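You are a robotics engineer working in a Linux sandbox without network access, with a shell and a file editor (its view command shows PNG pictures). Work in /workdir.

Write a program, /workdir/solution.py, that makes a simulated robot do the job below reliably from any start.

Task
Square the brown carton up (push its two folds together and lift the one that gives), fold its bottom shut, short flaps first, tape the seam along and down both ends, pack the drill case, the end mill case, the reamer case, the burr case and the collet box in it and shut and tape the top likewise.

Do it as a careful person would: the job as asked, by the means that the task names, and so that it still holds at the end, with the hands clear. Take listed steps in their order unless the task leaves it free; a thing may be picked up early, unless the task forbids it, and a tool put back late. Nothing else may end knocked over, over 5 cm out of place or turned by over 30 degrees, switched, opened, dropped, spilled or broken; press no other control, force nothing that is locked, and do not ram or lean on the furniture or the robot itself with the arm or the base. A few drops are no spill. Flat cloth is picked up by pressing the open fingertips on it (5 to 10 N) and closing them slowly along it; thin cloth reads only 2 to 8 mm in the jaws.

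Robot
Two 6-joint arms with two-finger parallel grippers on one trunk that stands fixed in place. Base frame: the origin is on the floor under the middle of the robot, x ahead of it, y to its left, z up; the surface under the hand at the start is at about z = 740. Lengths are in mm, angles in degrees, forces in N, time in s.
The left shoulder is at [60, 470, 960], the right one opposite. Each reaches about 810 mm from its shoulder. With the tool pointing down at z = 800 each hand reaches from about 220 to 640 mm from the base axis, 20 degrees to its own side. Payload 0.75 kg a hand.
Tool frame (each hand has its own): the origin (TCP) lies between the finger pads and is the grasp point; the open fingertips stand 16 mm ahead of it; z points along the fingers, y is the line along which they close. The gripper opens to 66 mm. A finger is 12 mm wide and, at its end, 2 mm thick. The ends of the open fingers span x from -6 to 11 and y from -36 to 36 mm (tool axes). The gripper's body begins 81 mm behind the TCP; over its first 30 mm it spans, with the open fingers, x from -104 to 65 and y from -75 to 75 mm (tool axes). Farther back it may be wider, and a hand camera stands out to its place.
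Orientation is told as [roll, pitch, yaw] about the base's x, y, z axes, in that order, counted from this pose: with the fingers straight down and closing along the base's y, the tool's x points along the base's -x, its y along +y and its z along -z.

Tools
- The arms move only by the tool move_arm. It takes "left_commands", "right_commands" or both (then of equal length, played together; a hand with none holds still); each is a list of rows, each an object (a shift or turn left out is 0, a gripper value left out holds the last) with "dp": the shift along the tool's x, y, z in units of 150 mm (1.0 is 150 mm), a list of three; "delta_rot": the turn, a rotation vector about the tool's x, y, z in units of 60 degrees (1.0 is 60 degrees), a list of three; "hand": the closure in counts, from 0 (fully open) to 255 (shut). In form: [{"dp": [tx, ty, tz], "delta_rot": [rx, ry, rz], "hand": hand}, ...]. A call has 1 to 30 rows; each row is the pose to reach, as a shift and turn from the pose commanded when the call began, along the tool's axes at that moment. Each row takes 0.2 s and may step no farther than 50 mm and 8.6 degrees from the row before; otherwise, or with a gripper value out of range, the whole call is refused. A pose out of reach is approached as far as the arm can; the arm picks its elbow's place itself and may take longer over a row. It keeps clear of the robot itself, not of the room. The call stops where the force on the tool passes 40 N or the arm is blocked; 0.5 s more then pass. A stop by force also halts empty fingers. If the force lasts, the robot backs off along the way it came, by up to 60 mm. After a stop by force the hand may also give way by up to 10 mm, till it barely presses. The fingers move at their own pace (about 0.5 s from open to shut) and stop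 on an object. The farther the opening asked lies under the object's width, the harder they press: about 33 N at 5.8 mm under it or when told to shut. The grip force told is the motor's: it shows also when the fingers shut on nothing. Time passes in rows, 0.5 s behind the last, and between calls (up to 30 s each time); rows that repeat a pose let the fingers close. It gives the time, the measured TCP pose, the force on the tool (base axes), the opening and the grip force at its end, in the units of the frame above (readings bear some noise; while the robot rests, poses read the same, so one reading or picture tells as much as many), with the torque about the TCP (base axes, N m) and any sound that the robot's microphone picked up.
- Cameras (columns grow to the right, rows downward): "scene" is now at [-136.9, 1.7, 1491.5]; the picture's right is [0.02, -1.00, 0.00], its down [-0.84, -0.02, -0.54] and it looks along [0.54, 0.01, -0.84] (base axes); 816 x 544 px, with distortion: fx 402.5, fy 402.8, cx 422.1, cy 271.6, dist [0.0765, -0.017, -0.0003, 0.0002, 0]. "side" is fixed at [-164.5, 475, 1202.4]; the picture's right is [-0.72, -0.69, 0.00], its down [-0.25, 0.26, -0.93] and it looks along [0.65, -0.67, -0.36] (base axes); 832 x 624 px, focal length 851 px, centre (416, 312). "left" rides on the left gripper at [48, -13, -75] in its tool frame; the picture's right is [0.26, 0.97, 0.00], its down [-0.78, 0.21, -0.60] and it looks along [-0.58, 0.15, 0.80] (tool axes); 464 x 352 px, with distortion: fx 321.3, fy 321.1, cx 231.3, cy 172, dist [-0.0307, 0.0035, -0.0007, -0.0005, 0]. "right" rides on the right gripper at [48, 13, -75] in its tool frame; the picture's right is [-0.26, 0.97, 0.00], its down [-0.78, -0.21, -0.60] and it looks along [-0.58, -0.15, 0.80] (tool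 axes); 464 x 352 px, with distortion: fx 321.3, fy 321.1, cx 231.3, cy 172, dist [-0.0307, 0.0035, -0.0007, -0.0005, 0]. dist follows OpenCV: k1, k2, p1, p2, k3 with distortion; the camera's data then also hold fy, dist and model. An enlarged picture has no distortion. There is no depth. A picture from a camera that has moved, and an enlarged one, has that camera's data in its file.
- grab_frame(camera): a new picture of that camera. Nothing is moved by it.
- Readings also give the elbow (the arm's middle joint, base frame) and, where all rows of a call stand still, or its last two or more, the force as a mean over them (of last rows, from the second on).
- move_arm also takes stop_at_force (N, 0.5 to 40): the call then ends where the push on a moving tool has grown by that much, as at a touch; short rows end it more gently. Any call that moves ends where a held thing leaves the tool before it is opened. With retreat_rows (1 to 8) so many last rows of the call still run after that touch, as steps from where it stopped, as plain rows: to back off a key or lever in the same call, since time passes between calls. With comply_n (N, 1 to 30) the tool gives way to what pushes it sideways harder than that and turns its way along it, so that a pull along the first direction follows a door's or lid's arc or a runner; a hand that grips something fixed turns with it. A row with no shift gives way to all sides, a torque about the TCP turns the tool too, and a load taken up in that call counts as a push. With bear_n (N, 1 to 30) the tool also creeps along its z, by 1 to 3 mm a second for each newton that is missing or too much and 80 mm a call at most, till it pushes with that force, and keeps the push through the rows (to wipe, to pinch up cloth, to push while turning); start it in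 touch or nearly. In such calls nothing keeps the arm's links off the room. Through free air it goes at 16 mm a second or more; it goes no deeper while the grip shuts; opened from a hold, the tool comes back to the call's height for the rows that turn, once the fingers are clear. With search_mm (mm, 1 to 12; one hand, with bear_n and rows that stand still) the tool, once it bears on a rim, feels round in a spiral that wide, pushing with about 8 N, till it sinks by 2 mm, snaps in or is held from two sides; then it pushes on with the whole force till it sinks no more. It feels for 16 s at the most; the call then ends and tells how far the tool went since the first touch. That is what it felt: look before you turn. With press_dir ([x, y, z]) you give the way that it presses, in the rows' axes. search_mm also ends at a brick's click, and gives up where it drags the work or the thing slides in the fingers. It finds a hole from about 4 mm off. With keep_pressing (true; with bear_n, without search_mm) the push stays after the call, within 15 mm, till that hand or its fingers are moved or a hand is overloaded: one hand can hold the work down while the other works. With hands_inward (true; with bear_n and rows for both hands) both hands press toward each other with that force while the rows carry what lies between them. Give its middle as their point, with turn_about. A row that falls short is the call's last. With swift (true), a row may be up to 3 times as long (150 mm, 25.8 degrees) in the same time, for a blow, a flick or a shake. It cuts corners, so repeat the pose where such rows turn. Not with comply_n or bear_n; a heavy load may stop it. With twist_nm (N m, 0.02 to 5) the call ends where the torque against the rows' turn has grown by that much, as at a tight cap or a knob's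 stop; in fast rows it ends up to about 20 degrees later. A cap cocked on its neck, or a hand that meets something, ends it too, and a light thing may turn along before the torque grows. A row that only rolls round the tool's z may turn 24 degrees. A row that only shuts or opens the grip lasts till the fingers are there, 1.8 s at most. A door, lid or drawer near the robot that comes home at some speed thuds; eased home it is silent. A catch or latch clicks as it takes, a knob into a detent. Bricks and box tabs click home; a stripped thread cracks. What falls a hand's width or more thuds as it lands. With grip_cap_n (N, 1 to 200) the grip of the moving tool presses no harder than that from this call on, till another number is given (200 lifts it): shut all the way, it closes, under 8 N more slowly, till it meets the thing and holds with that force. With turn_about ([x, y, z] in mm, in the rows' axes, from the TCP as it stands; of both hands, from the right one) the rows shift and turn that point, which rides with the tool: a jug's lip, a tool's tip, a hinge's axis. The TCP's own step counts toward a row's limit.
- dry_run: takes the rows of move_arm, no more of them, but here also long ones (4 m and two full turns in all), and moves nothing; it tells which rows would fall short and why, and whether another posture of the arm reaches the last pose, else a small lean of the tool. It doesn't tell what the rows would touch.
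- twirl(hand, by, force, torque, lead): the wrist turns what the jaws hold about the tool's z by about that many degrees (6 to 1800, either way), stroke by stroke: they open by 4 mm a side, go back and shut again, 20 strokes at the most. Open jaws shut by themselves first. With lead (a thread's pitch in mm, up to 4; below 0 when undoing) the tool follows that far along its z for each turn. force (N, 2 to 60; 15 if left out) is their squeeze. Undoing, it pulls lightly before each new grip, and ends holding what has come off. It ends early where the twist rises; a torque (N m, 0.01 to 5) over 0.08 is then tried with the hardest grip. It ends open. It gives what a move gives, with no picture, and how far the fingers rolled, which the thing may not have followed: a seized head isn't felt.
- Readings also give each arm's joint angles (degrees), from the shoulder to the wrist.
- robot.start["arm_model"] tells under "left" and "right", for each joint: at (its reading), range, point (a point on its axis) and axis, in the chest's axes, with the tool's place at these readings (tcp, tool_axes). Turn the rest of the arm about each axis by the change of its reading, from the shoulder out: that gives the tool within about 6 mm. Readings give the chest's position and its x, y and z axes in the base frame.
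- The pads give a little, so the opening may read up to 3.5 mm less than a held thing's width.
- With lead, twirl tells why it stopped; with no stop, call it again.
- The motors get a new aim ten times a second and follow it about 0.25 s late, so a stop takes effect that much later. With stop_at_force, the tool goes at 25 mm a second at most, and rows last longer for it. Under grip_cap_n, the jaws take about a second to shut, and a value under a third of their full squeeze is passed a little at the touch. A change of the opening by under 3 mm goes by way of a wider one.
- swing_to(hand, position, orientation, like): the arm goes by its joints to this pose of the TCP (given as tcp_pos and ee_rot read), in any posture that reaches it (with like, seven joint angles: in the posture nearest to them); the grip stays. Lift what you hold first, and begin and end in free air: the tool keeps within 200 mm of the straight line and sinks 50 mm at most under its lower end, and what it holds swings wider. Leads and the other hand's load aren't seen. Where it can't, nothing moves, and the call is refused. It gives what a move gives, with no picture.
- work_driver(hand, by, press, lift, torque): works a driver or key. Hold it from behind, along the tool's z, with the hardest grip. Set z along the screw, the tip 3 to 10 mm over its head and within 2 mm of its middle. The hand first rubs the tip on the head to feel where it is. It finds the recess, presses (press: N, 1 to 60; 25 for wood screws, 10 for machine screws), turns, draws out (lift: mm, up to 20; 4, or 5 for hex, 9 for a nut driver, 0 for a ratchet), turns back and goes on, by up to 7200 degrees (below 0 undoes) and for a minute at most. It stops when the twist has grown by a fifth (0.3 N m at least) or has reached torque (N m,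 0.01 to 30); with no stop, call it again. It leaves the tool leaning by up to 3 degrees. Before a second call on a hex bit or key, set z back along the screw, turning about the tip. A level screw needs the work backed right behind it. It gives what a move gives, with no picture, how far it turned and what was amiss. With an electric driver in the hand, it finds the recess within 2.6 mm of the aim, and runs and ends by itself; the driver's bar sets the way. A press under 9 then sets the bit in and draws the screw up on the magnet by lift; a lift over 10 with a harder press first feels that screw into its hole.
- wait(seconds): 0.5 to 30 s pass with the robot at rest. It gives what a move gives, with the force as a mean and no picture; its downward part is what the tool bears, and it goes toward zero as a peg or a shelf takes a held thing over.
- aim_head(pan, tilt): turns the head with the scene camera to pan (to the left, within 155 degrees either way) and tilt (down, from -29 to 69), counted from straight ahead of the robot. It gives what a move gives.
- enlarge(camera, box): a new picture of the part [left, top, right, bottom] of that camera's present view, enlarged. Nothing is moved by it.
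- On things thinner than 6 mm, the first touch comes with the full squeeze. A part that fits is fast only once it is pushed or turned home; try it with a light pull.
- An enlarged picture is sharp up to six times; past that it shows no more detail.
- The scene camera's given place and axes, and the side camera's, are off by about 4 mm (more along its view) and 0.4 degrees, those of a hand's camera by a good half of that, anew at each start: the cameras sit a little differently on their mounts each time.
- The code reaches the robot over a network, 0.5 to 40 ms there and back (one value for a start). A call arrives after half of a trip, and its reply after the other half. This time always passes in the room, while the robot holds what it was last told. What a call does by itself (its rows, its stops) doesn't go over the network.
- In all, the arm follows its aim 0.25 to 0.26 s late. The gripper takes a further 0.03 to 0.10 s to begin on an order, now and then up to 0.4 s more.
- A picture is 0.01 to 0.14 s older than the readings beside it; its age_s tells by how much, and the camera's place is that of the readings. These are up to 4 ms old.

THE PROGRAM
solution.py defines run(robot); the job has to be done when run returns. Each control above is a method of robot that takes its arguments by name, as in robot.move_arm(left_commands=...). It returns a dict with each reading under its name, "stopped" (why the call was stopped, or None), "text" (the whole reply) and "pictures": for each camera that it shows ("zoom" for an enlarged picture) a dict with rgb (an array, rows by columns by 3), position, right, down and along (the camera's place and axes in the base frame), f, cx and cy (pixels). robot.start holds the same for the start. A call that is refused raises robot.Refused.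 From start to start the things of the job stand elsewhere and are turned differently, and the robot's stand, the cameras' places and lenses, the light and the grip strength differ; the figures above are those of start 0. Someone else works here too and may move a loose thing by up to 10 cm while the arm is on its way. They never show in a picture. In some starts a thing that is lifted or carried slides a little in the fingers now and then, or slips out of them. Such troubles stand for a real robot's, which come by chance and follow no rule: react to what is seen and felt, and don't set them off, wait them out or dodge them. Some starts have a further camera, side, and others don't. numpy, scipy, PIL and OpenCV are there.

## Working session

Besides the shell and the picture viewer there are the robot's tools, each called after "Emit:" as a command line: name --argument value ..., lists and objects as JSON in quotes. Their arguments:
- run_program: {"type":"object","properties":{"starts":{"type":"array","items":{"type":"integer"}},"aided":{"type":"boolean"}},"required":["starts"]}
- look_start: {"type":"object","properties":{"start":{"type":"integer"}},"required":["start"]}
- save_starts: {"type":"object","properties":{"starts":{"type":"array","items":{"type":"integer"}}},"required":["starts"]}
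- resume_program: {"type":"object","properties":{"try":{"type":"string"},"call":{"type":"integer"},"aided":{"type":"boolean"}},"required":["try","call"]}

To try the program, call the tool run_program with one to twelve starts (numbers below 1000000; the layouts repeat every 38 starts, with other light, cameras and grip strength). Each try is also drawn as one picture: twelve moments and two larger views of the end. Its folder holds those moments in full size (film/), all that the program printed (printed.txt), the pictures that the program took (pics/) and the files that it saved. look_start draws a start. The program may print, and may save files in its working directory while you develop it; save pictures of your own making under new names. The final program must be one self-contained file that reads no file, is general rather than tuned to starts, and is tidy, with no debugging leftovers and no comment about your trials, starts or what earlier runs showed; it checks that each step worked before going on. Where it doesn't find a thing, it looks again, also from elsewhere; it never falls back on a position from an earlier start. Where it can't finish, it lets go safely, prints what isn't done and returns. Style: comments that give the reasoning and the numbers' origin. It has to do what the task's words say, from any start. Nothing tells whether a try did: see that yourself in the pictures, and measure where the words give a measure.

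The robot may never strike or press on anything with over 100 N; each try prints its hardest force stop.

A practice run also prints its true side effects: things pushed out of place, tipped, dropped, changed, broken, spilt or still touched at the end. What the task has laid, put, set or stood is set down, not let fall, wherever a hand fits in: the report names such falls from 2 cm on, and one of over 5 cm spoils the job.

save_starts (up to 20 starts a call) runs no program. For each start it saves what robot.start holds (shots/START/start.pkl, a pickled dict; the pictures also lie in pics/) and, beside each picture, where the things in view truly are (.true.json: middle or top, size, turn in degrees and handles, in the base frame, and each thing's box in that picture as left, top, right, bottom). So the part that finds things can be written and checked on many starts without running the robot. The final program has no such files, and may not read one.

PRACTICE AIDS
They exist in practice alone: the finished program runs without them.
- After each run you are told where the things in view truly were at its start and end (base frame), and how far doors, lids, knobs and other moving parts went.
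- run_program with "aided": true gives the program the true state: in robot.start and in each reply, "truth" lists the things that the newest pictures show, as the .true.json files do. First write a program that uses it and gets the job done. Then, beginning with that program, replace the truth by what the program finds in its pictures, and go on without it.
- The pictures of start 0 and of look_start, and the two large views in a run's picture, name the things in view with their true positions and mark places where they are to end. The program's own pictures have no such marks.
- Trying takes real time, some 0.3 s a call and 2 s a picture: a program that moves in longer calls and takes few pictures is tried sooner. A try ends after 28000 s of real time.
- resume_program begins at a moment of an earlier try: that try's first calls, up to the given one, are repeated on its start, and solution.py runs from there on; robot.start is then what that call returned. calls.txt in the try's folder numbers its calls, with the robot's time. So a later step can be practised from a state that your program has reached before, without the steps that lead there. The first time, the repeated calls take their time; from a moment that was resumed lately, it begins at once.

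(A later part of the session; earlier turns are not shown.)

```bash
cd /workdir; wc -l src/*.py; cat src/a_model.py src/b_arms.py
```

```text
  229 src/a_model.py
  259 src/b_arms.py
  427 src/c_vision.py
  113 src/d_eyes.py
  221 src/e_paths.py
  130 src/f_plan.py
  450 src/g_job.py
 1829 total
"""Square, fold, tape, pack and seal the brown carton.

The carton is too light to stay put under one hand, so every fold is made by both hands pushing
against each other. The joints are soft, so each pose carries the push that is expected there, and
the command is set beyond the pose by as much as the joints will give. Things are found by fitting
the outline of a small model to their colour in the picture.

Lengths are in mm, angles in degrees and forces in N, in the base frame unless a comment says
otherwise. On the carton, `along` runs with the seam towards the left hand's end, and `across`
runs at right angles to it towards the long wall that is nearer the robot.
"""
from collections import namedtuple
from copy import copy
from functools import partial

import cv2
import numpy as np
from scipy.optimize import least_squares, minimize
from scipy.spatial.transform import Rotation


class Trouble(Exception):
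    """A step did not work; the message tells what was seen or felt."""


# ---------------------------------------------------------------------------------------------
# Geometry

X, Y, Z = np.eye(3)
NONE = np.zeros(3)
TABLE = 740.0                               # height of the table top
DOWN = np.diag([-1.0, 1.0, -1.0])           # the tool's axes at roll = pitch = yaw = 0

# A tool pose: TCP, axes, and the force (optionally also the torque, N m) that it is to exert.
Pose = namedtuple('Pose', 'p R push', defaults=[NONE])


def vec(*values):
    return np.array(values, float)


def unit(v):
    return v / np.linalg.norm(v)


def sin(degrees):
    return np.sin(np.radians(degrees))


def cos(degrees):
    return np.cos(np.radians(degrees))


def heading(degrees):
    return vec(cos(degrees), sin(degrees), 0)


def azimuth(v):
    return np.degrees(np.arctan2(v[1], v[0]))


def wrap(degrees, period=360):
    return (degrees + period / 2) % period - period / 2


def rot(axis, degrees):
    x, y, z = unit(axis)
    K = np.array([[0, -z, y], [z, 0, -x], [-y, x, 0]])
    return np.eye(3) + sin(degrees) * K + (1 - cos(degrees)) * K @ K


def turn_between(R0, R1):
    """The rotation vector, in degrees about the axes of R0, that leads to R1."""
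    return Rotation.from_matrix(R0.T @ R1).as_rotvec(degrees=True)


def axes(z, y):
    """Tool axes with the fingers along z, closing as nearly along y as they can."""
    z = unit(z)
    x = unit(np.cross(y, z))
    return np.column_stack([x, np.cross(z, x), z])


def leaning(way, lean, roll=0):
    """Fingers that point `lean` from straight down towards `way`. At roll 0 the jaws are level
    and the gripper's bulky side (its -x) is uppermost."""
    return axes(way * sin(lean) - Z * cos(lean), np.cross(Z, way)) @ rot(Z, roll)


TIP = vec(3, 0, 16)                         # the end of the shut fingers, in the tool's axes


def tip_at(point, R, push=NONE, side=0):
    """The pose that puts the fingertips' end at a point; with `side`, the end of the finger that
    stands so far along the tool's y."""
    return Pose(point - R @ (TIP + side * Y), R, push)


def tip_of(pose, side=0):
    return pose.p + pose.R @ (TIP + side * Y)


def shifted(pose, by):
    return Pose(pose.p + by, pose.R)


def between(a, b, step, turn):
    """How many rows a straight move takes."""
    return max(1, int(np.ceil(max(np.linalg.norm(b.p - a.p) / step,
                                  np.linalg.norm(turn_between(a.R, b.R)) / turn) - 1e-6)))


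def blend(a, b, rows):
    """The poses of a straight move from a to b, without a itself."""
    turn = turn_between(a.R, b.R)
    first, last = (np.r_[pose.push, NONE][:6] for pose in (a, b))
    return [Pose(a.p + k * (b.p - a.p),
                 a.R @ Rotation.from_rotvec(k * turn, degrees=True).as_matrix(),
                 first + k * (last - first)) for k in np.arange(1, rows + 1) / rows]


# ---------------------------------------------------------------------------------------------
# The arms' model. Lengths and ranges are those of robot.start['arm_model']; the right arm is the
# left one mirrored.

LEFT, RIGHT = HANDS = ('left', 'right')
MIRROR = {LEFT: -1, RIGHT: 1}
SHOULDER = {LEFT: vec(60, 470, 960), RIGHT: vec(60, -470, 960)}
UPPER_ARM, FOREARM, HAND_LENGTH = vec(60, 0, 300), 300.0, 200.0
RANGES = np.array([[-175, 175], [-104, 70], [2, 178], [-175, 175], [-105, 126], [-175, 175]])

# Joint stiffness (N m per radian) and the lag from friction (degrees), fitted to the difference
# between commanded and read joint angles.
STIFFNESS = vec(78, 265, 227, 45, 80, 20)
FRICTION_LAG = vec(0.12, 0.45, 0.38, 0.17, 0.1, 0.1)


def chain(hand, q):
    """The tool's pose at joint angles q, and the Jacobian (m and radians)."""
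    s = MIRROR[hand]
    waist = rot(Z, s * q[0])
    fore = waist @ rot(Y, q[1] + q[2])
    rolled = fore @ rot(Z, s * q[3])
    R = rolled @ rot(Y, q[4]) @ rot(Z, s * q[5])
    elbow = SHOULDER[hand] + waist @ rot(Y, q[1]) @ UPPER_ARM
    wrist = elbow + FOREARM * fore[:, 2]
    p = wrist + HAND_LENGTH * R[:, 2]
    spin = np.array([s * Z, waist[:, 1], waist[:, 1], s * fore[:, 2], rolled[:, 1], s * R[:, 2]])
    lever = (p - np.array([SHOULDER[hand], SHOULDER[hand], elbow, wrist, wrist, wrist])) / 1000
    return Pose(p, R), np.hstack([np.cross(spin, lever), spin]).T


def postures(hand, pose):
    """Joint angles for a pose with the wrist bent down and with it bent up, and the reach that
    is left over (mm)."""
    s = MIRROR[hand]
    wrist = pose.p - HAND_LENGTH * pose.R[:, 2] - SHOULDER[hand]
    upper, distance = np.linalg.norm(UPPER_ARM), np.linalg.norm(wrist)
    crook = np.degrees(np.arctan2(UPPER_ARM[0], UPPER_ARM[2]))
    bend = np.arccos(np.clip((distance ** 2 - upper ** 2 - FOREARM ** 2) / (2 * upper * FOREARM),
                             -1, 1))
    lift = (np.arctan2(np.hypot(*wrist[:2]), wrist[2])
            - np.arctan2(FOREARM * np.sin(bend), upper + FOREARM * np.cos(bend)))
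    arm = [s * azimuth(wrist), np.degrees(lift) - crook, np.degrees(bend) + crook]
    M = (rot(Z, s * arm[0]) @ rot(Y, arm[1] + arm[2])).T @ pose.R
    pitch = np.degrees(np.arccos(np.clip(M[2, 2], -1, 1)))
    first, last = s * azimuth(M[:, 2]), s * azimuth([-M[2, 0], M[2, 1]])
    return ([vec(*arm, first, pitch, last), vec(*arm, wrap(first + 180), -pitch, wrap(last + 180))],
            upper + FOREARM - distance)


def nearest_posture(hand, pose, q):
    """The joint angles for a pose that lie nearest q, and their margin to the arm's limits."""
    both, spare = postures(hand, pose)
    best = min(both, key=lambda option: np.abs(option - q).sum())
    return best, min(spare, (best - RANGES[:, 0]).min(), (RANGES[:, 1] - best).min())


def margin(hand, poses, q):
    """The least margin (mm or degrees) along straight moves through poses, beginning at q. A
    joint that would have to jump, as near the wrist's singularity, counts against it."""
    least = nearest_posture(hand, poses[0], q)[1]
    for a, b in zip(poses, poses[1:]):
        for pose in blend(a, b, between(a, b, 25, 5)):
            following, spare = nearest_posture(hand, pose, q)
            least, q = min(least, spare, 30 - np.abs(following - q).max()), following
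    return least


def droop(q, J):
    """How far the joints sink under the arm's own weight (degrees), fitted like STIFFNESS."""
    fore = sin(q[1] + q[2])
    return vec(0, 0.15 + 1.05 * sin(q[1] + 11.3) + 0.45 * fore - J[2, 4], 0.8 * fore - 0.35,
               -3.5 * J[2, 3], -J[2, 4], 0)


def lattice(xs, ys, zs, pitch=14):
    sides = [np.linspace(a, b, int(abs(b - a) / pitch) + 2) for a, b in (xs, ys, zs)]
    return np.stack(np.meshgrid(*sides), -1).reshape(-1, 3)


def finger_points(opening, length=70):
    """Corners of the fingers' cross-sections in the tool's axes: 10 mm by 2 mm at the end, and
    growing at 18 degrees on the edges and 21 degrees on the backs."""
    return np.array([TIP + (i * (5 + 0.32 * back), j * (opening / 2 + 2 + 0.38 * back), -back)
                     for back in range(0, length + 1, 10) for i in (-1, 0, 1) for j in (-1, 1)])


# The rest of the gripper in the tool's axes: finger rail, camera, mount and wrist.
BODY = np.vstack([lattice((-30, 30), (-75, 75), (-75, -100)),
                  lattice((40, 65), (-26, 26), (-70, -90)),
                  lattice((-40, -110), (-22, 22), (-100, -150)),
                  lattice((-28, 28), (-28, 28), (-100, -225), 30)])

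# An obstacle: middle, axes and half sizes.
Box = namedtuple('Box', 'middle axes half')
PLATE = Box(vec(-20, 0, 783), np.eye(3), vec(200, 700, 50))     # the deck that bears the arms


def clearance(points, boxes):
    """The least distance from points to boxes, up to 60 mm; below 0 inside one."""
    least, middle = 60.0, points.mean(0)
    radius = np.linalg.norm(points - middle, axis=1).max()
    for box in boxes:
        if np.max(np.abs((middle - box.middle) @ box.axes) - box.half) - radius < least:
            out = np.abs((points - box.middle) @ box.axes) - box.half
            least = min(least, (np.linalg.norm(np.maximum(out, 0), axis=1)
                                + np.minimum(out.max(1), 0)).min())
    return least


# ---------------------------------------------------------------------------------------------
# Moving

# Waist, shoulder and elbow at rest: the wrist is 500 mm over the table and out at the side, so
# the hand may turn any way there, and it hides none of the work from the head's camera.
REST = {LEFT: vec(18, -15, 100, 0, 85, 0), RIGHT: vec(-10, -15, 100, 0, 85, 0)}


def by_hand(pairs):
    """Pairs of (left pose, right pose) as each hand's path."""
    return dict(zip(HANDS, zip(*pairs)))


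class Arm:
    """What has been asked of one arm, and how to ask so that it gets there."""

    def __init__(self, hand):
        self.hand = hand
        self.zero = np.zeros(6)             # true joint angles less the read ones
        self.load = (0.0, NONE)             # weight in the hand, and its middle in the tool's axes

    def restart(self, q):
        """Take the place where the arm is as its goal: at the beginning, and after a stop."""
        self.goal, self.q = chain(self.hand, q)[0], q
        self.bias, self.drag = np.zeros(6), np.zeros(6)
        self.sent, self.guessed = self.command(self.q, NONE), True

    def command(self, q, push):
        """The pose to command so that the soft joints come to rest at q, exerting `push`."""
        self.drag = np.clip(self.drag + (q - self.q) / 0.15, -1, 1)
        self.q = q
        pose, J = chain(self.hand, q)
        weight, middle = self.load
        wrench = np.r_[push, NONE][:6] + np.r_[weight * Z, np.cross(pose.R @ middle / 1000, weight * Z)]
        give = np.degrees(J.T @ wrench / STIFFNESS)
        aim = q - self.zero - droop(q, J) + FRICTION_LAG * self.drag + self.bias + give
        return chain(self.hand, aim)[0]


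class Motion:
    """Moves of one or both hands. Arguments named `paths`, `poses` or `jaws` map hands to theirs."""

    def __init__(self, robot):
        self.robot, self.reading, self.heard = robot, robot.start, ''
        self.arms = {hand: Arm(hand) for hand in HANDS}
        self.restart()

    def call(self, name, **arguments):
        try:
            reply = getattr(self.robot, name)(**arguments)
        except self.robot.Refused as refusal:
            raise Trouble(f'{name} was refused: {refusal}') from None
        if 'left_tcp_pos' in reply:
            self.reading = reply
        self.heard += ''.join(line for line in reply['text'].splitlines() if 'heard' in line)
        return reply

    def act(self, name, loose=False, **arguments):
        """A call that moves. With `loose`, the jaws may lose what they pinch."""
        try:
            reply = self.call(name, **arguments)
            if reply['stopped'] and not (loose and 'left the tool' in reply['stopped']):
                raise Trouble(reply['stopped'])
            if 'out of reach' in reply['text']:
                raise Trouble('a pose was out of reach')
        except Trouble:
            self.restart()
            raise

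    def restart(self):
        for hand, arm in self.arms.items():
            arm.restart(self.joints(hand))

    def joints(self, hand):
        """The true joint angles. The third of the seven readings is a dummy."""
        return np.delete(self.reading[hand + '_joint angles'], 2) + self.arms[hand].zero

    def pose(self, hand):
        return chain(hand, self.joints(hand))[0]

    def set_zero(self, hand, zero):
        arm = self.arms[hand]
        arm.q, arm.zero = arm.q + zero - arm.zero, zero
        arm.goal = chain(hand, arm.q)[0]

    def opening(self, hand):
        return self.reading[hand + '_gripper_width']

    def goal(self, hand):
        return self.arms[hand].goal

    def lag(self, hand):
        return self.goal(hand).p - self.pose(hand).p

    def send(self, rows, jaws=None, loose=False, **options):
        """Play rows of (joint angles, push), at most 30 a call and less than half a turn."""
        commands = {hand: [] for hand in rows}
        last = [self.arms[hand].sent for hand in rows]
        for row in zip(*rows.values()):
            poses = [self.arms[hand].command(*wish) for hand, wish in zip(rows, row)]
            count = max(between(a, b, 49, 8.5) for a, b in zip(last, poses))    # a row's limits
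            for hand, a, b in zip(rows, last, poses):
                commands[hand] += blend(a, b, count)
            last = poses
        while any(commands.values()):
            count = 0
            for row in zip(*(commands[hand][:30] for hand in rows)):
                if count and any(np.linalg.norm(turn_between(self.arms[hand].sent.R, pose.R)) > 160
                                 for hand, pose in zip(rows, row)):
                    break
                count += 1
            arguments = {}
            for hand in rows:
                origin = self.arms[hand].sent
                grip = {'hand': round(255 * (1 - min(jaws[hand], 66) / 66))} if hand in (jaws or ()) else {}
                arguments[hand + '_commands'] = [
                    {'dp': (origin.R.T @ (pose.p - origin.p) / 150).tolist(),
                     'delta_rot': (turn_between(origin.R, pose.R) / 60).tolist(), **grip}
                    for pose in commands[hand][:count]]
            self.act('move_arm', loose, **arguments, **options)
            for hand in rows:
                self.arms[hand].sent, commands[hand] = commands[hand][count - 1], commands[hand][count:]

    def follow(self, paths, step=30, turn=6, jaws=None, **options):
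        """Move in straight lines through lists of poses, at `step` mm and `turn` degrees a row.
        A push changes by 1.5 N a row at most, since it stands for a shift of some millimetres."""
        rows = {hand: [] for hand in paths}
        last = {hand: self.goal(hand) for hand in paths}
        q = {hand: self.arms[hand].q for hand in paths}
        for poses in zip(*paths.values()):
            count = max(max(between(last[hand], pose, step, turn),
                            int(np.linalg.norm(pose.push[:3] - last[hand].push[:3]) / 1.5) + 1)
                        for hand, pose in zip(paths, poses))
            for hand, pose in zip(paths, poses):
                for row in blend(last[hand], pose, count):
                    following, spare = nearest_posture(hand, row, q[hand])
                    if spare < 0 or np.abs(following - q[hand]).max() > 40:
                        raise Trouble(f'the {hand} hand cannot reach {np.round(row.p)}')
                    q[hand] = following
                    rows[hand].append((following, row.push))
                last[hand] = pose
        for hand in paths:
            self.arms[hand].goal = last[hand]
        self.send(rows, jaws, **options)

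    def move(self, hand, *poses, jaw=None, **options):
        self.follow({hand: poses}, jaws=None if jaw is None else {hand: jaw}, **options)

    def both(self, *pairs, **options):
        self.follow(by_hand(pairs), **options)

    def grip(self, jaws, **options):
        self.follow({hand: [self.goal(hand)] * 2 for hand in jaws}, jaws=jaws, **options)

    def bend(self, poses, angles, pushes):
        """Take both hands through the pairs poses(angle, pushes) against a resistance that is not
        known. A hand that trails lacks as much push as its joints have given, and gets most of it."""
        for angle in angles:
            for _ in range(3):
                pair = poses(angle, pushes)
                self.both(pair, step=8)
                trails, gives = [], []
                for hand, pose in zip(HANDS, pair):
                    lever = unit(pose.push) @ chain(hand, self.arms[hand].q)[1][:3]
                    trails.append(self.lag(hand) @ unit(pose.push))
                    gives.append(1000 * np.sum(lever ** 2 / STIFFNESS))
                pushes = np.clip(pushes + 0.7 * np.divide(trails, np.maximum(gives, 1.5)), 1, 18)
                if max(trails) < 6:
                    break
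        return pushes

    def trim(self, *hands):
        """In free air: take what the joints now miss their goal by into all later commands."""
        for hand in hands:
            arm = self.arms[hand]
            arm.bias = arm.bias + arm.q - self.joints(hand)

    def glide(self, routes, jaws=None):
        """Move by the joints through lists of joint angles; the hand that is done first waits."""
        rows = {}
        for hand, route in routes.items():
            q, rows[hand] = self.arms[hand].q, []
            for target in route:
                poses = [chain(hand, q + k * (target - q))[0] for k in np.linspace(0, 1, 9)]
                count = max(int(np.abs(target - q).max() / 8) + 1,
                            *(between(a, b, 40 / 8, 7.5 / 8) for a, b in zip(poses, poses[1:])))
                rows[hand] += [(angles, NONE) for angles in np.linspace(q, target, count + 1)[1:]]
                q = target
        count = max(map(len, rows.values()))
        for hand, row in rows.items():
            row += row[-1:] * (count - len(row))
            self.arms[hand].goal = chain(hand, row[-1][0])[0]
        self.send(rows, jaws)
        for hand in routes:
            if np.abs(self.joints(hand) - self.arms[hand].q).max() > 25:
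                self.restart()
                raise Trouble(f'the {hand} arm took another posture than the one asked for')

    def folded(self, hand):
        """The arm drawn back and up in its own plane."""
        q = self.arms[hand].q
        return np.r_[q[0], REST[hand][1:3], q[3:]]

    def rest(self, *hands, jaws=None):
        """Draw the arms back to their rest, leaving the wrists as they are."""
        self.glide({hand: [self.folded(hand), np.r_[REST[hand][:3], self.arms[hand].q[3:]]]
                    for hand in hands}, jaws)

    def swing(self, hand, q):
        """swing_to takes the wrist through its singularity. It also names a pose outright, whereas
        rows count from the last command, which after a stop is only guessed."""
        arm = self.arms[hand]
        arm.bias, arm.guessed = np.zeros(6), False
        arm.goal, arm.sent = chain(hand, q)[0], arm.command(q, NONE)
        turn = Rotation.from_matrix(arm.sent.R @ DOWN.T).as_euler('xyz', degrees=True)
        self.act('swing_to', hand=hand, position=arm.sent.p.tolist(), orientation=turn.tolist(),
                 like=np.insert(q, 2, 0).tolist())

    def travel(self, targets, jaws=None):
        """Go to joint angles by way of the rest, where the wrist has room to turn."""
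        def resting(hand, bend):
            q = self.arms[hand].q
            return np.r_[REST[hand][:3], q[3], bend, q[5]]

        bends = {hand: self.arms[hand].q[4] for hand in targets}
        routes = {hand: [self.folded(hand), resting(hand, np.copysign(max(abs(bend), 30), bend))]
                  for hand, bend in bends.items()}
        swings = [hand for hand in targets if bends[hand] * targets[hand][4] < 0 or self.arms[hand].guessed]
        if swings:
            self.glide({hand: [route[0], resting(hand, np.copysign(30, bends[hand]))]
                        for hand, route in routes.items()}, jaws)
            for hand in swings:
                self.swing(hand, resting(hand, np.copysign(30, targets[hand][4])))
            routes = {hand: [] for hand in targets}
        for hand, target in targets.items():
            arm = REST[hand][:3]
            routes[hand] += [np.r_[arm, target[3:]], np.r_[target[0], arm[1:], target[3:]], target]
        self.glide(routes, jaws)

    def begin(self, paths, jaws=None):
        """Travel to the first poses of paths, in the postures that can follow them best."""
        targets = {}
        for hand, poses in paths.items():
            options = [(margin(hand, poses, q), q) for q in postures(hand, poses[0])[0]]
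            spare, targets[hand] = max(options, key=lambda option: min(option[0], 12) + (option[1][4] > 0))
            if spare < 0:
                raise Trouble(f'the {hand} hand cannot work at {np.round(poses[-1].p)}')
        self.travel(targets, jaws)
        self.trim(*paths)

    def settle(self, *hands):
        """In free air: take up what the joints miss their goal by."""
        self.trim(*hands)
        self.follow({hand: [self.goal(hand)] for hand in hands})

    def lift(self, hand, by, **options):
        self.move(hand, shifted(self.goal(hand), by), **options)
```

```bash
cd /workdir; cat src/e_paths.py src/f_plan.py
```

```text
# ---------------------------------------------------------------------------------------------
# Where the hands go on the carton

# The rim's height when the carton stands on its bottom, and when it stands on its open flaps.
UPRIGHT, ON_FLAPS = TABLE + 98, TABLE + 172

# The carton is folded and taped where both hands reach over it, and turned so that the right
# wrist can take the gun round both ends. It is packed where both hands reach its floor.
FOLDING = Carton(385, -85, 140, 0, ON_FLAPS, (0, 0, 0, 0))
PACKING = Carton(352, 0, 92, 0, UPRIGHT, (0, 0, -65, -65))

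FLAT = lattice((-175, 175), (-123, 123), (0, 10), 35)       # points of the flat carton


def pressing_flat(place, height=0, push=0):
    """The open jaws on the middle of the flat carton, which is 12 mm thick there."""
    return tip_at(vec(*place[:2], TABLE + 12 + height), rot(Z, place[2] + 90) @ DOWN, -push * Z)


def squaring(place, angle, push=0, inward=0):
    """The left hand against the flat carton's left fold and the right hand on its right one,
    which has risen on an arc by `angle`. They push together along the diagonal, and the right
    one also `inward` along its wall. The carton has first been slid 10 mm against the left."""
    way, middle = heading(place[2]), vec(*place[:2], TABLE)
    fold = middle - ((LONG + SHORT) / 2 + 10) * way
    wall = way * cos(angle) + Z * sin(angle)
    corner = fold + LONG * way + 3.5 * Z + SHORT * wall
    diagonal = unit(corner - fold)
    lean = np.interp(angle, [0, 90, 135], [35, 42, 28])
    return (tip_at(fold + Z, leaning(way, 40 + angle / 15, -90), 0.8 * push * (diagonal @ way) * way - 3 * Z),
            tip_at(corner, leaning(-way, lean, 90), -push * diagonal - inward * wall))


def holding(middle, yaw, roll, pitch, push=0, gap=0):
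    """Both hands pressing on the middles of the short walls. The right fingertips are a pivot;
    the open left jaws, which lie across at `roll` 0, turn the carton about its length. The left
    fingers point `pitch` away from the side that is uppermost at roll 0."""
    along = heading(yaw)
    jaws = rot(along, roll) @ heading(yaw - 90)
    fingers = -along * cos(pitch) - np.cross(jaws, along) * sin(pitch)
    reach = (LONG / 2 + 3 + gap) * along
    return (tip_at(middle + reach, axes(fingers, jaws), -push * along),
            tip_at(middle - reach, leaning(heading(90 + 0.45 * (yaw - 90)), 68), push * along))


def standing_up(middle, yaw, roll, push=0, gap=0):
    """A quarter turn takes the top, which lies away from the robot, down."""
    return holding(middle, yaw, roll, 22 * cos(roll), push, gap)


def turning_over(middle, yaw, roll, push=0, gap=0):
    """A half turn from roll 180 to 0. The pitch keeps the left wrist over the table and within
    its range."""
    return holding(middle, yaw, roll, np.interp(cos(roll), [-1, 1], [-42, 35]), push, gap)


def short_flaps(carton, inward, height, opening=56):
    """Each hand with its inner finger at a short flap, measured from that flap's crease. The
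    other finger stays outside the wall, and the gripper's bulk is beside the carton."""
    poses = []
    for hinge, _, way in carton.sides[:2]:
        R = leaning(way, 12, 90) @ rot(Y, -4)
        poses.append(tip_at(hinge + inward * way + (height - 3) * Z, R,
                            side=np.sign(R[:, 1] @ way) * opening / 2))
    return poses


def on_flap(carton, side, angle, radius, gap=0):
    """The point `gap` off the outer face of a flap at an angle, and that face's normal."""
    hinge, _, inward = carton.sides[side]
    normal = Z * sin(angle) - inward * cos(angle)
    return hinge + inward + radius * (Z * cos(angle) + inward * sin(angle)) + (2 + gap) * normal, normal


NEAR, FAR = 2, 3


def long_flaps(carton, angle, pushes=(0, 0), gap=0, beyond=0, roll=None):
    """The right fingertips on the near long flap and one open left finger on the far one. Once
    these are flat, the left hand rolls to 0, which puts a finger on each. Under flaps that are
    spread the hands come in flatter and more from the side."""
    spread = [-70, 0]
    radius = np.interp(angle, [30, 90], [58, 50]) + beyond
    (far, out_far), (near, out_near) = (on_flap(carton, side, angle, radius, gap) for side in (FAR, NEAR))
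    way = -heading(carton.yaw - np.interp(angle, spread, [60, 25]))
    left = leaning(way, 43, np.interp(angle, [0, 90], [-100, -60]) if roll is None else roll)
    right = leaning(-carton.across, np.interp(angle, spread + [90], [45, 36, 30]), 90)
    return (tip_at(far + 25 * carton.along, left, -pushes[0] * out_far, side=31),
            tip_at(near - 5 * carton.along, right, -pushes[1] * out_near))


def spreading(carton, angle, pushes=(0, 0), gap=0, beyond=0):
    """The shut left fingers inside the far long flap and the open right ones inside the near
    one, which they bend outward by `angle`. Their taper keeps them off a flap that is upright."""
    poses = []
    for side, push, taper in zip((FAR, NEAR), pushes, (13, 22)):
        inside = 2 + gap + np.interp(angle, [0, 30, 90], [taper, 9, 2])
        point, normal = on_flap(carton, side, -angle, 57 + beyond, -inside)
        if side == FAR:
            R = leaning(-carton.along, 25, -90)
        else:
            R, point = leaning(-carton.across, np.interp(angle, [0, 60], [24, 5]), 180), point + 5 * carton.along
        poses.append(tip_at(point, R, push * normal))
    return poses


# In the gun's frame: the axle of the roller, and the tool on the handle. The fingers lean
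# towards the roller, so that they are near the gun's middle and clear of its roll.
ROLLER, GUN_WEIGHT = vec(141.5, -50.5, 0), 5.4
GUN_SHAPE = [((-91, -17.5, 0), (122, 20, 34)), ((69, 0, -2), (168, 125, 54))]


def gun_grip(lean):
    return Pose(vec(-50, -17.5, -1), axes(vec(sin(lean), 0, -cos(lean)), -Y))


def on_gun(place, lean=46):
    """The tool on the gun that lies at a place. Once lifted, the gun sags to a lean of 50."""
    grip = gun_grip(lean)
    return Pose(placed(grip.p, place, GUN_HEIGHT), rot(Z, place[2]) @ grip.R)


def gunning(carton, grip, along, height, tilt, push=(0, 0)):
    """The tool when the gun's roller is `along` the seam and `height` over the rim, and pushes
    along and up. The handle points at the roller in the direction `tilt`: 270 is straight down."""
    frame = np.column_stack([carton.along * cos(angle) + Z * sin(angle) for angle in (tilt, tilt - 90)]
                            + [carton.across])
    lever, force = frame @ (ROLLER - grip.p), push[0] * carton.along + push[1] * Z
    return Pose(carton.rim + along * carton.along + height * Z - lever, frame @ grip.R,
                np.r_[force, np.cross(lever / 1000, force)])


# ---------------------------------------------------------------------------------------------
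# Where the hands go with the cases

# Each case lies across the carton. Its place along and across, and the height of what it rests
# on: only flat cases lie at the ends, where the short flaps have to be bent down to stay shut.
# Then its tilt while it is put in, and the fingers' lean and place ahead of its middle: with
# these the gripper's rail, camera and mount pass the walls and flaps by 13 mm or more.
Slot = namedtuple('Slot', 'along across rest tilt lean ahead')
SLOTS = {'drill case': Slot(-56, -8, 0, 26, 18, 26), 'end mill case': Slot(56, -8, 0, -26, 18, 26),
         'reamer case': Slot(0, -5, 0, 0, 12, 24), 'burr case': Slot(0, 22, 26, 0, 6, 22),
         'collet box': Slot(0, -46, 26, 0, 18, 0)}

# A way to hold a case: the turn from the case's length to the way in which the fingers lean,
# that lean and one to the side, and how far they are ahead of its middle.
Grasp = namedtuple('Grasp', 'turn lean sideways ahead')


def grasps(name, packing):
    """When a case is only moved on the table, the fingers may lean until the camera nears it,
    and sideways until one is 3 mm over the table and the other 6 mm under the lid."""
    size, slot = CASES[name][1], SLOTS[name]
    turns = range(0, 360, 90 if size[0] == size[1] else 180)
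    if packing:
        return [Grasp(turn, slot.lean, 0, slot.ahead) for turn in turns]
    most = min(24, np.degrees((size[2] - 9) / (size[1] + 16)))
    return [Grasp(turn, lean, k * most, ahead) for k in (0, -0.5, 0.5, -1, 1)
            for ahead in {0, -slot.ahead, slot.ahead} for lean in range(-20, 51, 10) for turn in turns]


def in_hand(name, grasp):
    """The tool in the axes of a case whose x is the way of the lean, from its underside's middle."""
    size = CASES[name][1]
    height = max(8, size[2] - 30, 3 + (size[1] / 2 + 8) * abs(sin(grasp.sideways)))
    return tip_at(vec(grasp.ahead, 0, height), rot(X, grasp.sideways) @ leaning(X, grasp.lean))


def on_table(name, grasp, place):
    tool, turn = in_hand(name, grasp), rot(Z, place[2] + grasp.turn)
    return Pose(vec(*place[:2], TABLE) + turn @ tool.p, turn @ tool.R)


def in_carton(name, grasp, carton, height=0, share=1):
    """The tool with a case `height` over its slot; with `share` 0, level over the middle."""
    along, across, rest, tilt = SLOTS[name][:4]
    up = Z * cos(share * tilt) + carton.along * sin(share * tilt)
    frame = np.column_stack([-carton.across, np.cross(carton.across, up), up])
    height += rest - (DEPTH - 4) + CASES[name][1][1] / 2 * abs(sin(share * tilt))
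    middle = carton.rim + share * along * carton.along + across * carton.across + height * Z
    tool = in_hand(name, grasp)
    return Pose(middle + frame @ tool.p, frame @ tool.R)


def case_box(name, place, beside=0):
    size = CASES[name][1]
    return Box(vec(*place[:2], TABLE + size[2] / 2), rot(Z, place[2]), size / 2 + beside * Y)


def footprint(name, place, beside=0):
    half = CASES[name][1] * (0.5, 0.5, 0) + beside * Y
    return placed(half * [(x, y, 0) for x in (-1, -0.66, -0.33, 0, 0.33, 0.66, 1) for y in (-1, 0, 1)], place)


def carton_boxes(carton):
    """The four walls and their flaps."""
    boxes = []
    for (hinge, half, inward), angle, length in zip(carton.sides, carton.flaps, FLAPS):
        for way, size in ((-Z, carton.height - TABLE), (Z * cos(angle) + inward * sin(angle), length)):
            boxes.append(Box(hinge + size / 2 * way, axes(way, half), vec(2, np.linalg.norm(half), size / 2)))
    return boxes


def hand_points(pose, opening):
    return pose.p + np.vstack([BODY, finger_points(opening)]) @ pose.R.T


def ease(hand, pose, opening, obstacles):
    """The room (mm or degrees) that a hand has at a pose with its wrist bent down: to its arm's
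    limits, to the wrist's singularity and to the obstacles."""
    q = postures(hand, pose)[0][0]
    spare = min(nearest_posture(hand, pose, q)[1], q[4] - 10)
    return spare - 100 if spare < 4 else min(2 * spare, clearance(hand_points(pose, opening), obstacles))


def lifting(hand, pose, height):
    """From a grasp straight up, and on up towards the shoulder, where the arm reaches higher."""
    inward = unit((SHOULDER[hand] - pose.p) * (1, 1, 0))
    return [pose, shifted(pose, 45 * Z), shifted(pose, height * (Z + 0.2 * inward))]


# ---------------------------------------------------------------------------------------------
# Planning

def gun_boxes(place):
    return [Box(placed(vec(*middle), place, GUN_HEIGHT), rot(Z, place[2]), vec(*size) / 2)
            for middle, size in GUN_SHAPE]


def flat_sweep(places):
    """Points that the flat carton passes when it is dragged through places."""
    return np.vstack([placed(FLAT, a + k * (b - a)) for a, b in zip(places, places[1:])
                      for k in np.linspace(0, 1, 2 + int(np.abs(b - a) @ (1, 1, 3) / 30))])


def stirred(start, via, end):
    """Places that turn the flat carton at `via`. Two fingertips have too little grip to turn it
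    on the spot; while it slides in small circles, the table hardly resists 15 degrees a round."""
    count = 12 * int(np.ceil(abs(end[2] - start[2]) / 15))
    circles = [vec(*via[:2], start[2] + (end[2] - start[2]) * k / count) + 18 * heading(30 * k)
               for k in range(count)]
    return [start, *circles, end]


def plan_drag(start, obstacles):
    """Places that take the flat carton to where it is squared, with its left fold to the left.
    It is turned where there is room, and kept to the right as far as the gun lets the right
    hand work there, since that leaves more of the table to the cases."""
    start, best = vec(*start[:2], wrap(start[2] + 90) - 90), (-np.inf, None)
    for end in (vec(x, y, -90) for y in range(-250, -124, 25) for x in (400, 380, 420, 440)):
        right = squaring(end, 0)[1]
        room = min(clearance(hand_points(shifted(right, -22 * Y + 4 * Z), 0), obstacles),
                   clearance(placed(FLAT, end), obstacles), 25)
        cost = 0.04 * (end[1] + 250) + 0.03 * abs(end[0] - 400)
        for share in (0.5, 1, 0) if room - cost > best[0] else ():
            via = (start + share * (end - start))[:2]
            places = [start, vec(*via, start[2]), vec(*via, -90), end]
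            score = min(room, clearance(flat_sweep(places), obstacles)) - cost
            best = max(best, (score, places), key=lambda option: option[0])
    return best[1]


def traffic(drag, gun):
    """Points that the carton, the gun or a hand will pass near the table."""
    lying = lying_middle(vec(*drag[-1][:2], 0, 0)) + 75 * Y
    cartons = [FOLDING._replace(height=UPRIGHT), PACKING]
    pairs = [squaring(drag[-1], angle) for angle in (0, 90)]
    pairs += [standing_up(lying, 90, 0, gap=gap) for gap in (0, 25)]
    pairs += [turning_over(carton.rim - DEPTH / 2 * Z, carton.yaw, 0, gap=gap)
              for carton in cartons for gap in (0, 25)]
    points = [hand_points(pose, 60) for pair in pairs for pose in pair]
    points += [flat_sweep(stirred(drag[0], drag[1], drag[-1])), hand_points(on_gun(gun), 60)]
    points += [placed(lattice(*block(*part)[[0, -1]].T), gun, GUN_HEIGHT) for part in GUN_SHAPE]
    points += [placed(lattice((-105, 105), (-80, 80), (0, 0)), vec(*cartons[0][:3]) * k
                      + vec(*cartons[1][:3]) * (1 - k)) for k in (0, 0.5, 1)]
    return np.vstack(points)


class Layout:
    """The cases on the table: how to hold them, and where to put them out of the way. Each
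    choice is rated by its least room (mm), up to what is ample."""
    AMPLE = 8
    FINGER = 14                             # what an open finger takes up beside a case
    SIDES = {LEFT: range(400, -60, -15), RIGHT: range(-760, -400, 15)}

    def __init__(self, table, fixed, passing):
        self.table, self.fixed, self.cases = table, fixed, {}
        self.room = {name: table.room(passing[passing[:, 2] < TABLE + size[2] + 15])
                     for name, (_, size) in CASES.items()}

    def others(self, name, beside=0):
        return [case_box(other, place, beside) for other, place in self.cases.items() if other != name]

    def aside(self, name, place):
        return self.room[name][self.table.cells(footprint(name, place))].min() - 12

    def apart(self, name, place):
        return min(clearance(footprint(name, place, self.FINGER), self.fixed + self.others(name)),
                   clearance(footprint(name, place), self.others(name, self.FINGER)))

    def packable(self, name, place):
        return self.packing(name, place, PACKING)[0] + 3

    def in_the_way(self):
        """The cases that have to be moved, the leftmost first."""
        return [name for name, place in sorted(self.cases.items(), key=lambda item: -item[1][1])
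                if self.aside(name, place) < -3 or self.packable(name, place) < 0]

    def hold_room(self, name, place, hand, grasp, obstacles, height):
        room = self.AMPLE
        for pose in lifting(hand, on_table(name, grasp, place), height):
            room = room if room < -50 else min(room, ease(hand, pose, CASES[name][1][1] + 16, obstacles))
        return room

    def packing(self, name, place, carton):
        """The room, hand and grasp that are best for taking a case from a place into the carton."""
        obstacles = carton_boxes(carton) + self.fixed + self.others(name)
        return max(((self.hold_room(name, place, hand, grasp, obstacles, 190), hand, grasp)
                    for hand in HANDS for grasp in grasps(name, packing=True)), key=lambda option: option[0])

    def holds(self, name, place, hand, options):
        """Those grasps that serve at a place, the roomiest and plainest first."""
        obstacles = self.fixed + self.others(name)
        rooms = {grasp: self.hold_room(name, place, hand, grasp, obstacles, 100) for grasp in options}
        return sorted((grasp for grasp in options if rooms[grasp] > -4),
                      key=lambda grasp: np.abs(grasp[1:]) @ (0.1, 0.5, 0.1) - rooms[grasp])

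    def best_place(self, name, hand, options, xs, ys, tests):
        best, move = 0, None
        for place in (vec(x, y, yaw) for yaw in (90, 0, 135, 45) for x in xs for y in ys):
            room = self.AMPLE
            for test in tests:
                room = room if room <= best else min(room, test(name, place))
            for turned in (place, place + (0, 0, 180)) if room > best else ():
                for grasp in self.holds(name, turned, hand, options)[:1]:
                    best, move = room, (hand, grasp, turned)
        return move

    def parking(self, name):
        """The hand, grasp and place for moving a case out of the way, or None. Each hand fills
        its own side from the far corner on; failing that it puts the case within the other's reach."""
        holds = {hand: self.holds(name, self.cases[name], hand, grasps(name, packing=False))[:8]
                 for hand in HANDS}
        searches = [(hand, range(590, 240, -15), self.SIDES[hand], (self.aside, self.apart, self.packable))
                    for hand in HANDS if holds[hand]]
        if len(searches) == 1:
            searches.append((searches[0][0], range(400, 480, 15), (0, -15, 15, -30, 30), (self.apart,)))
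        moves = (self.best_place(name, hand, holds[hand], *where) for hand, *where in searches)
        return next(filter(None, moves), None)
```

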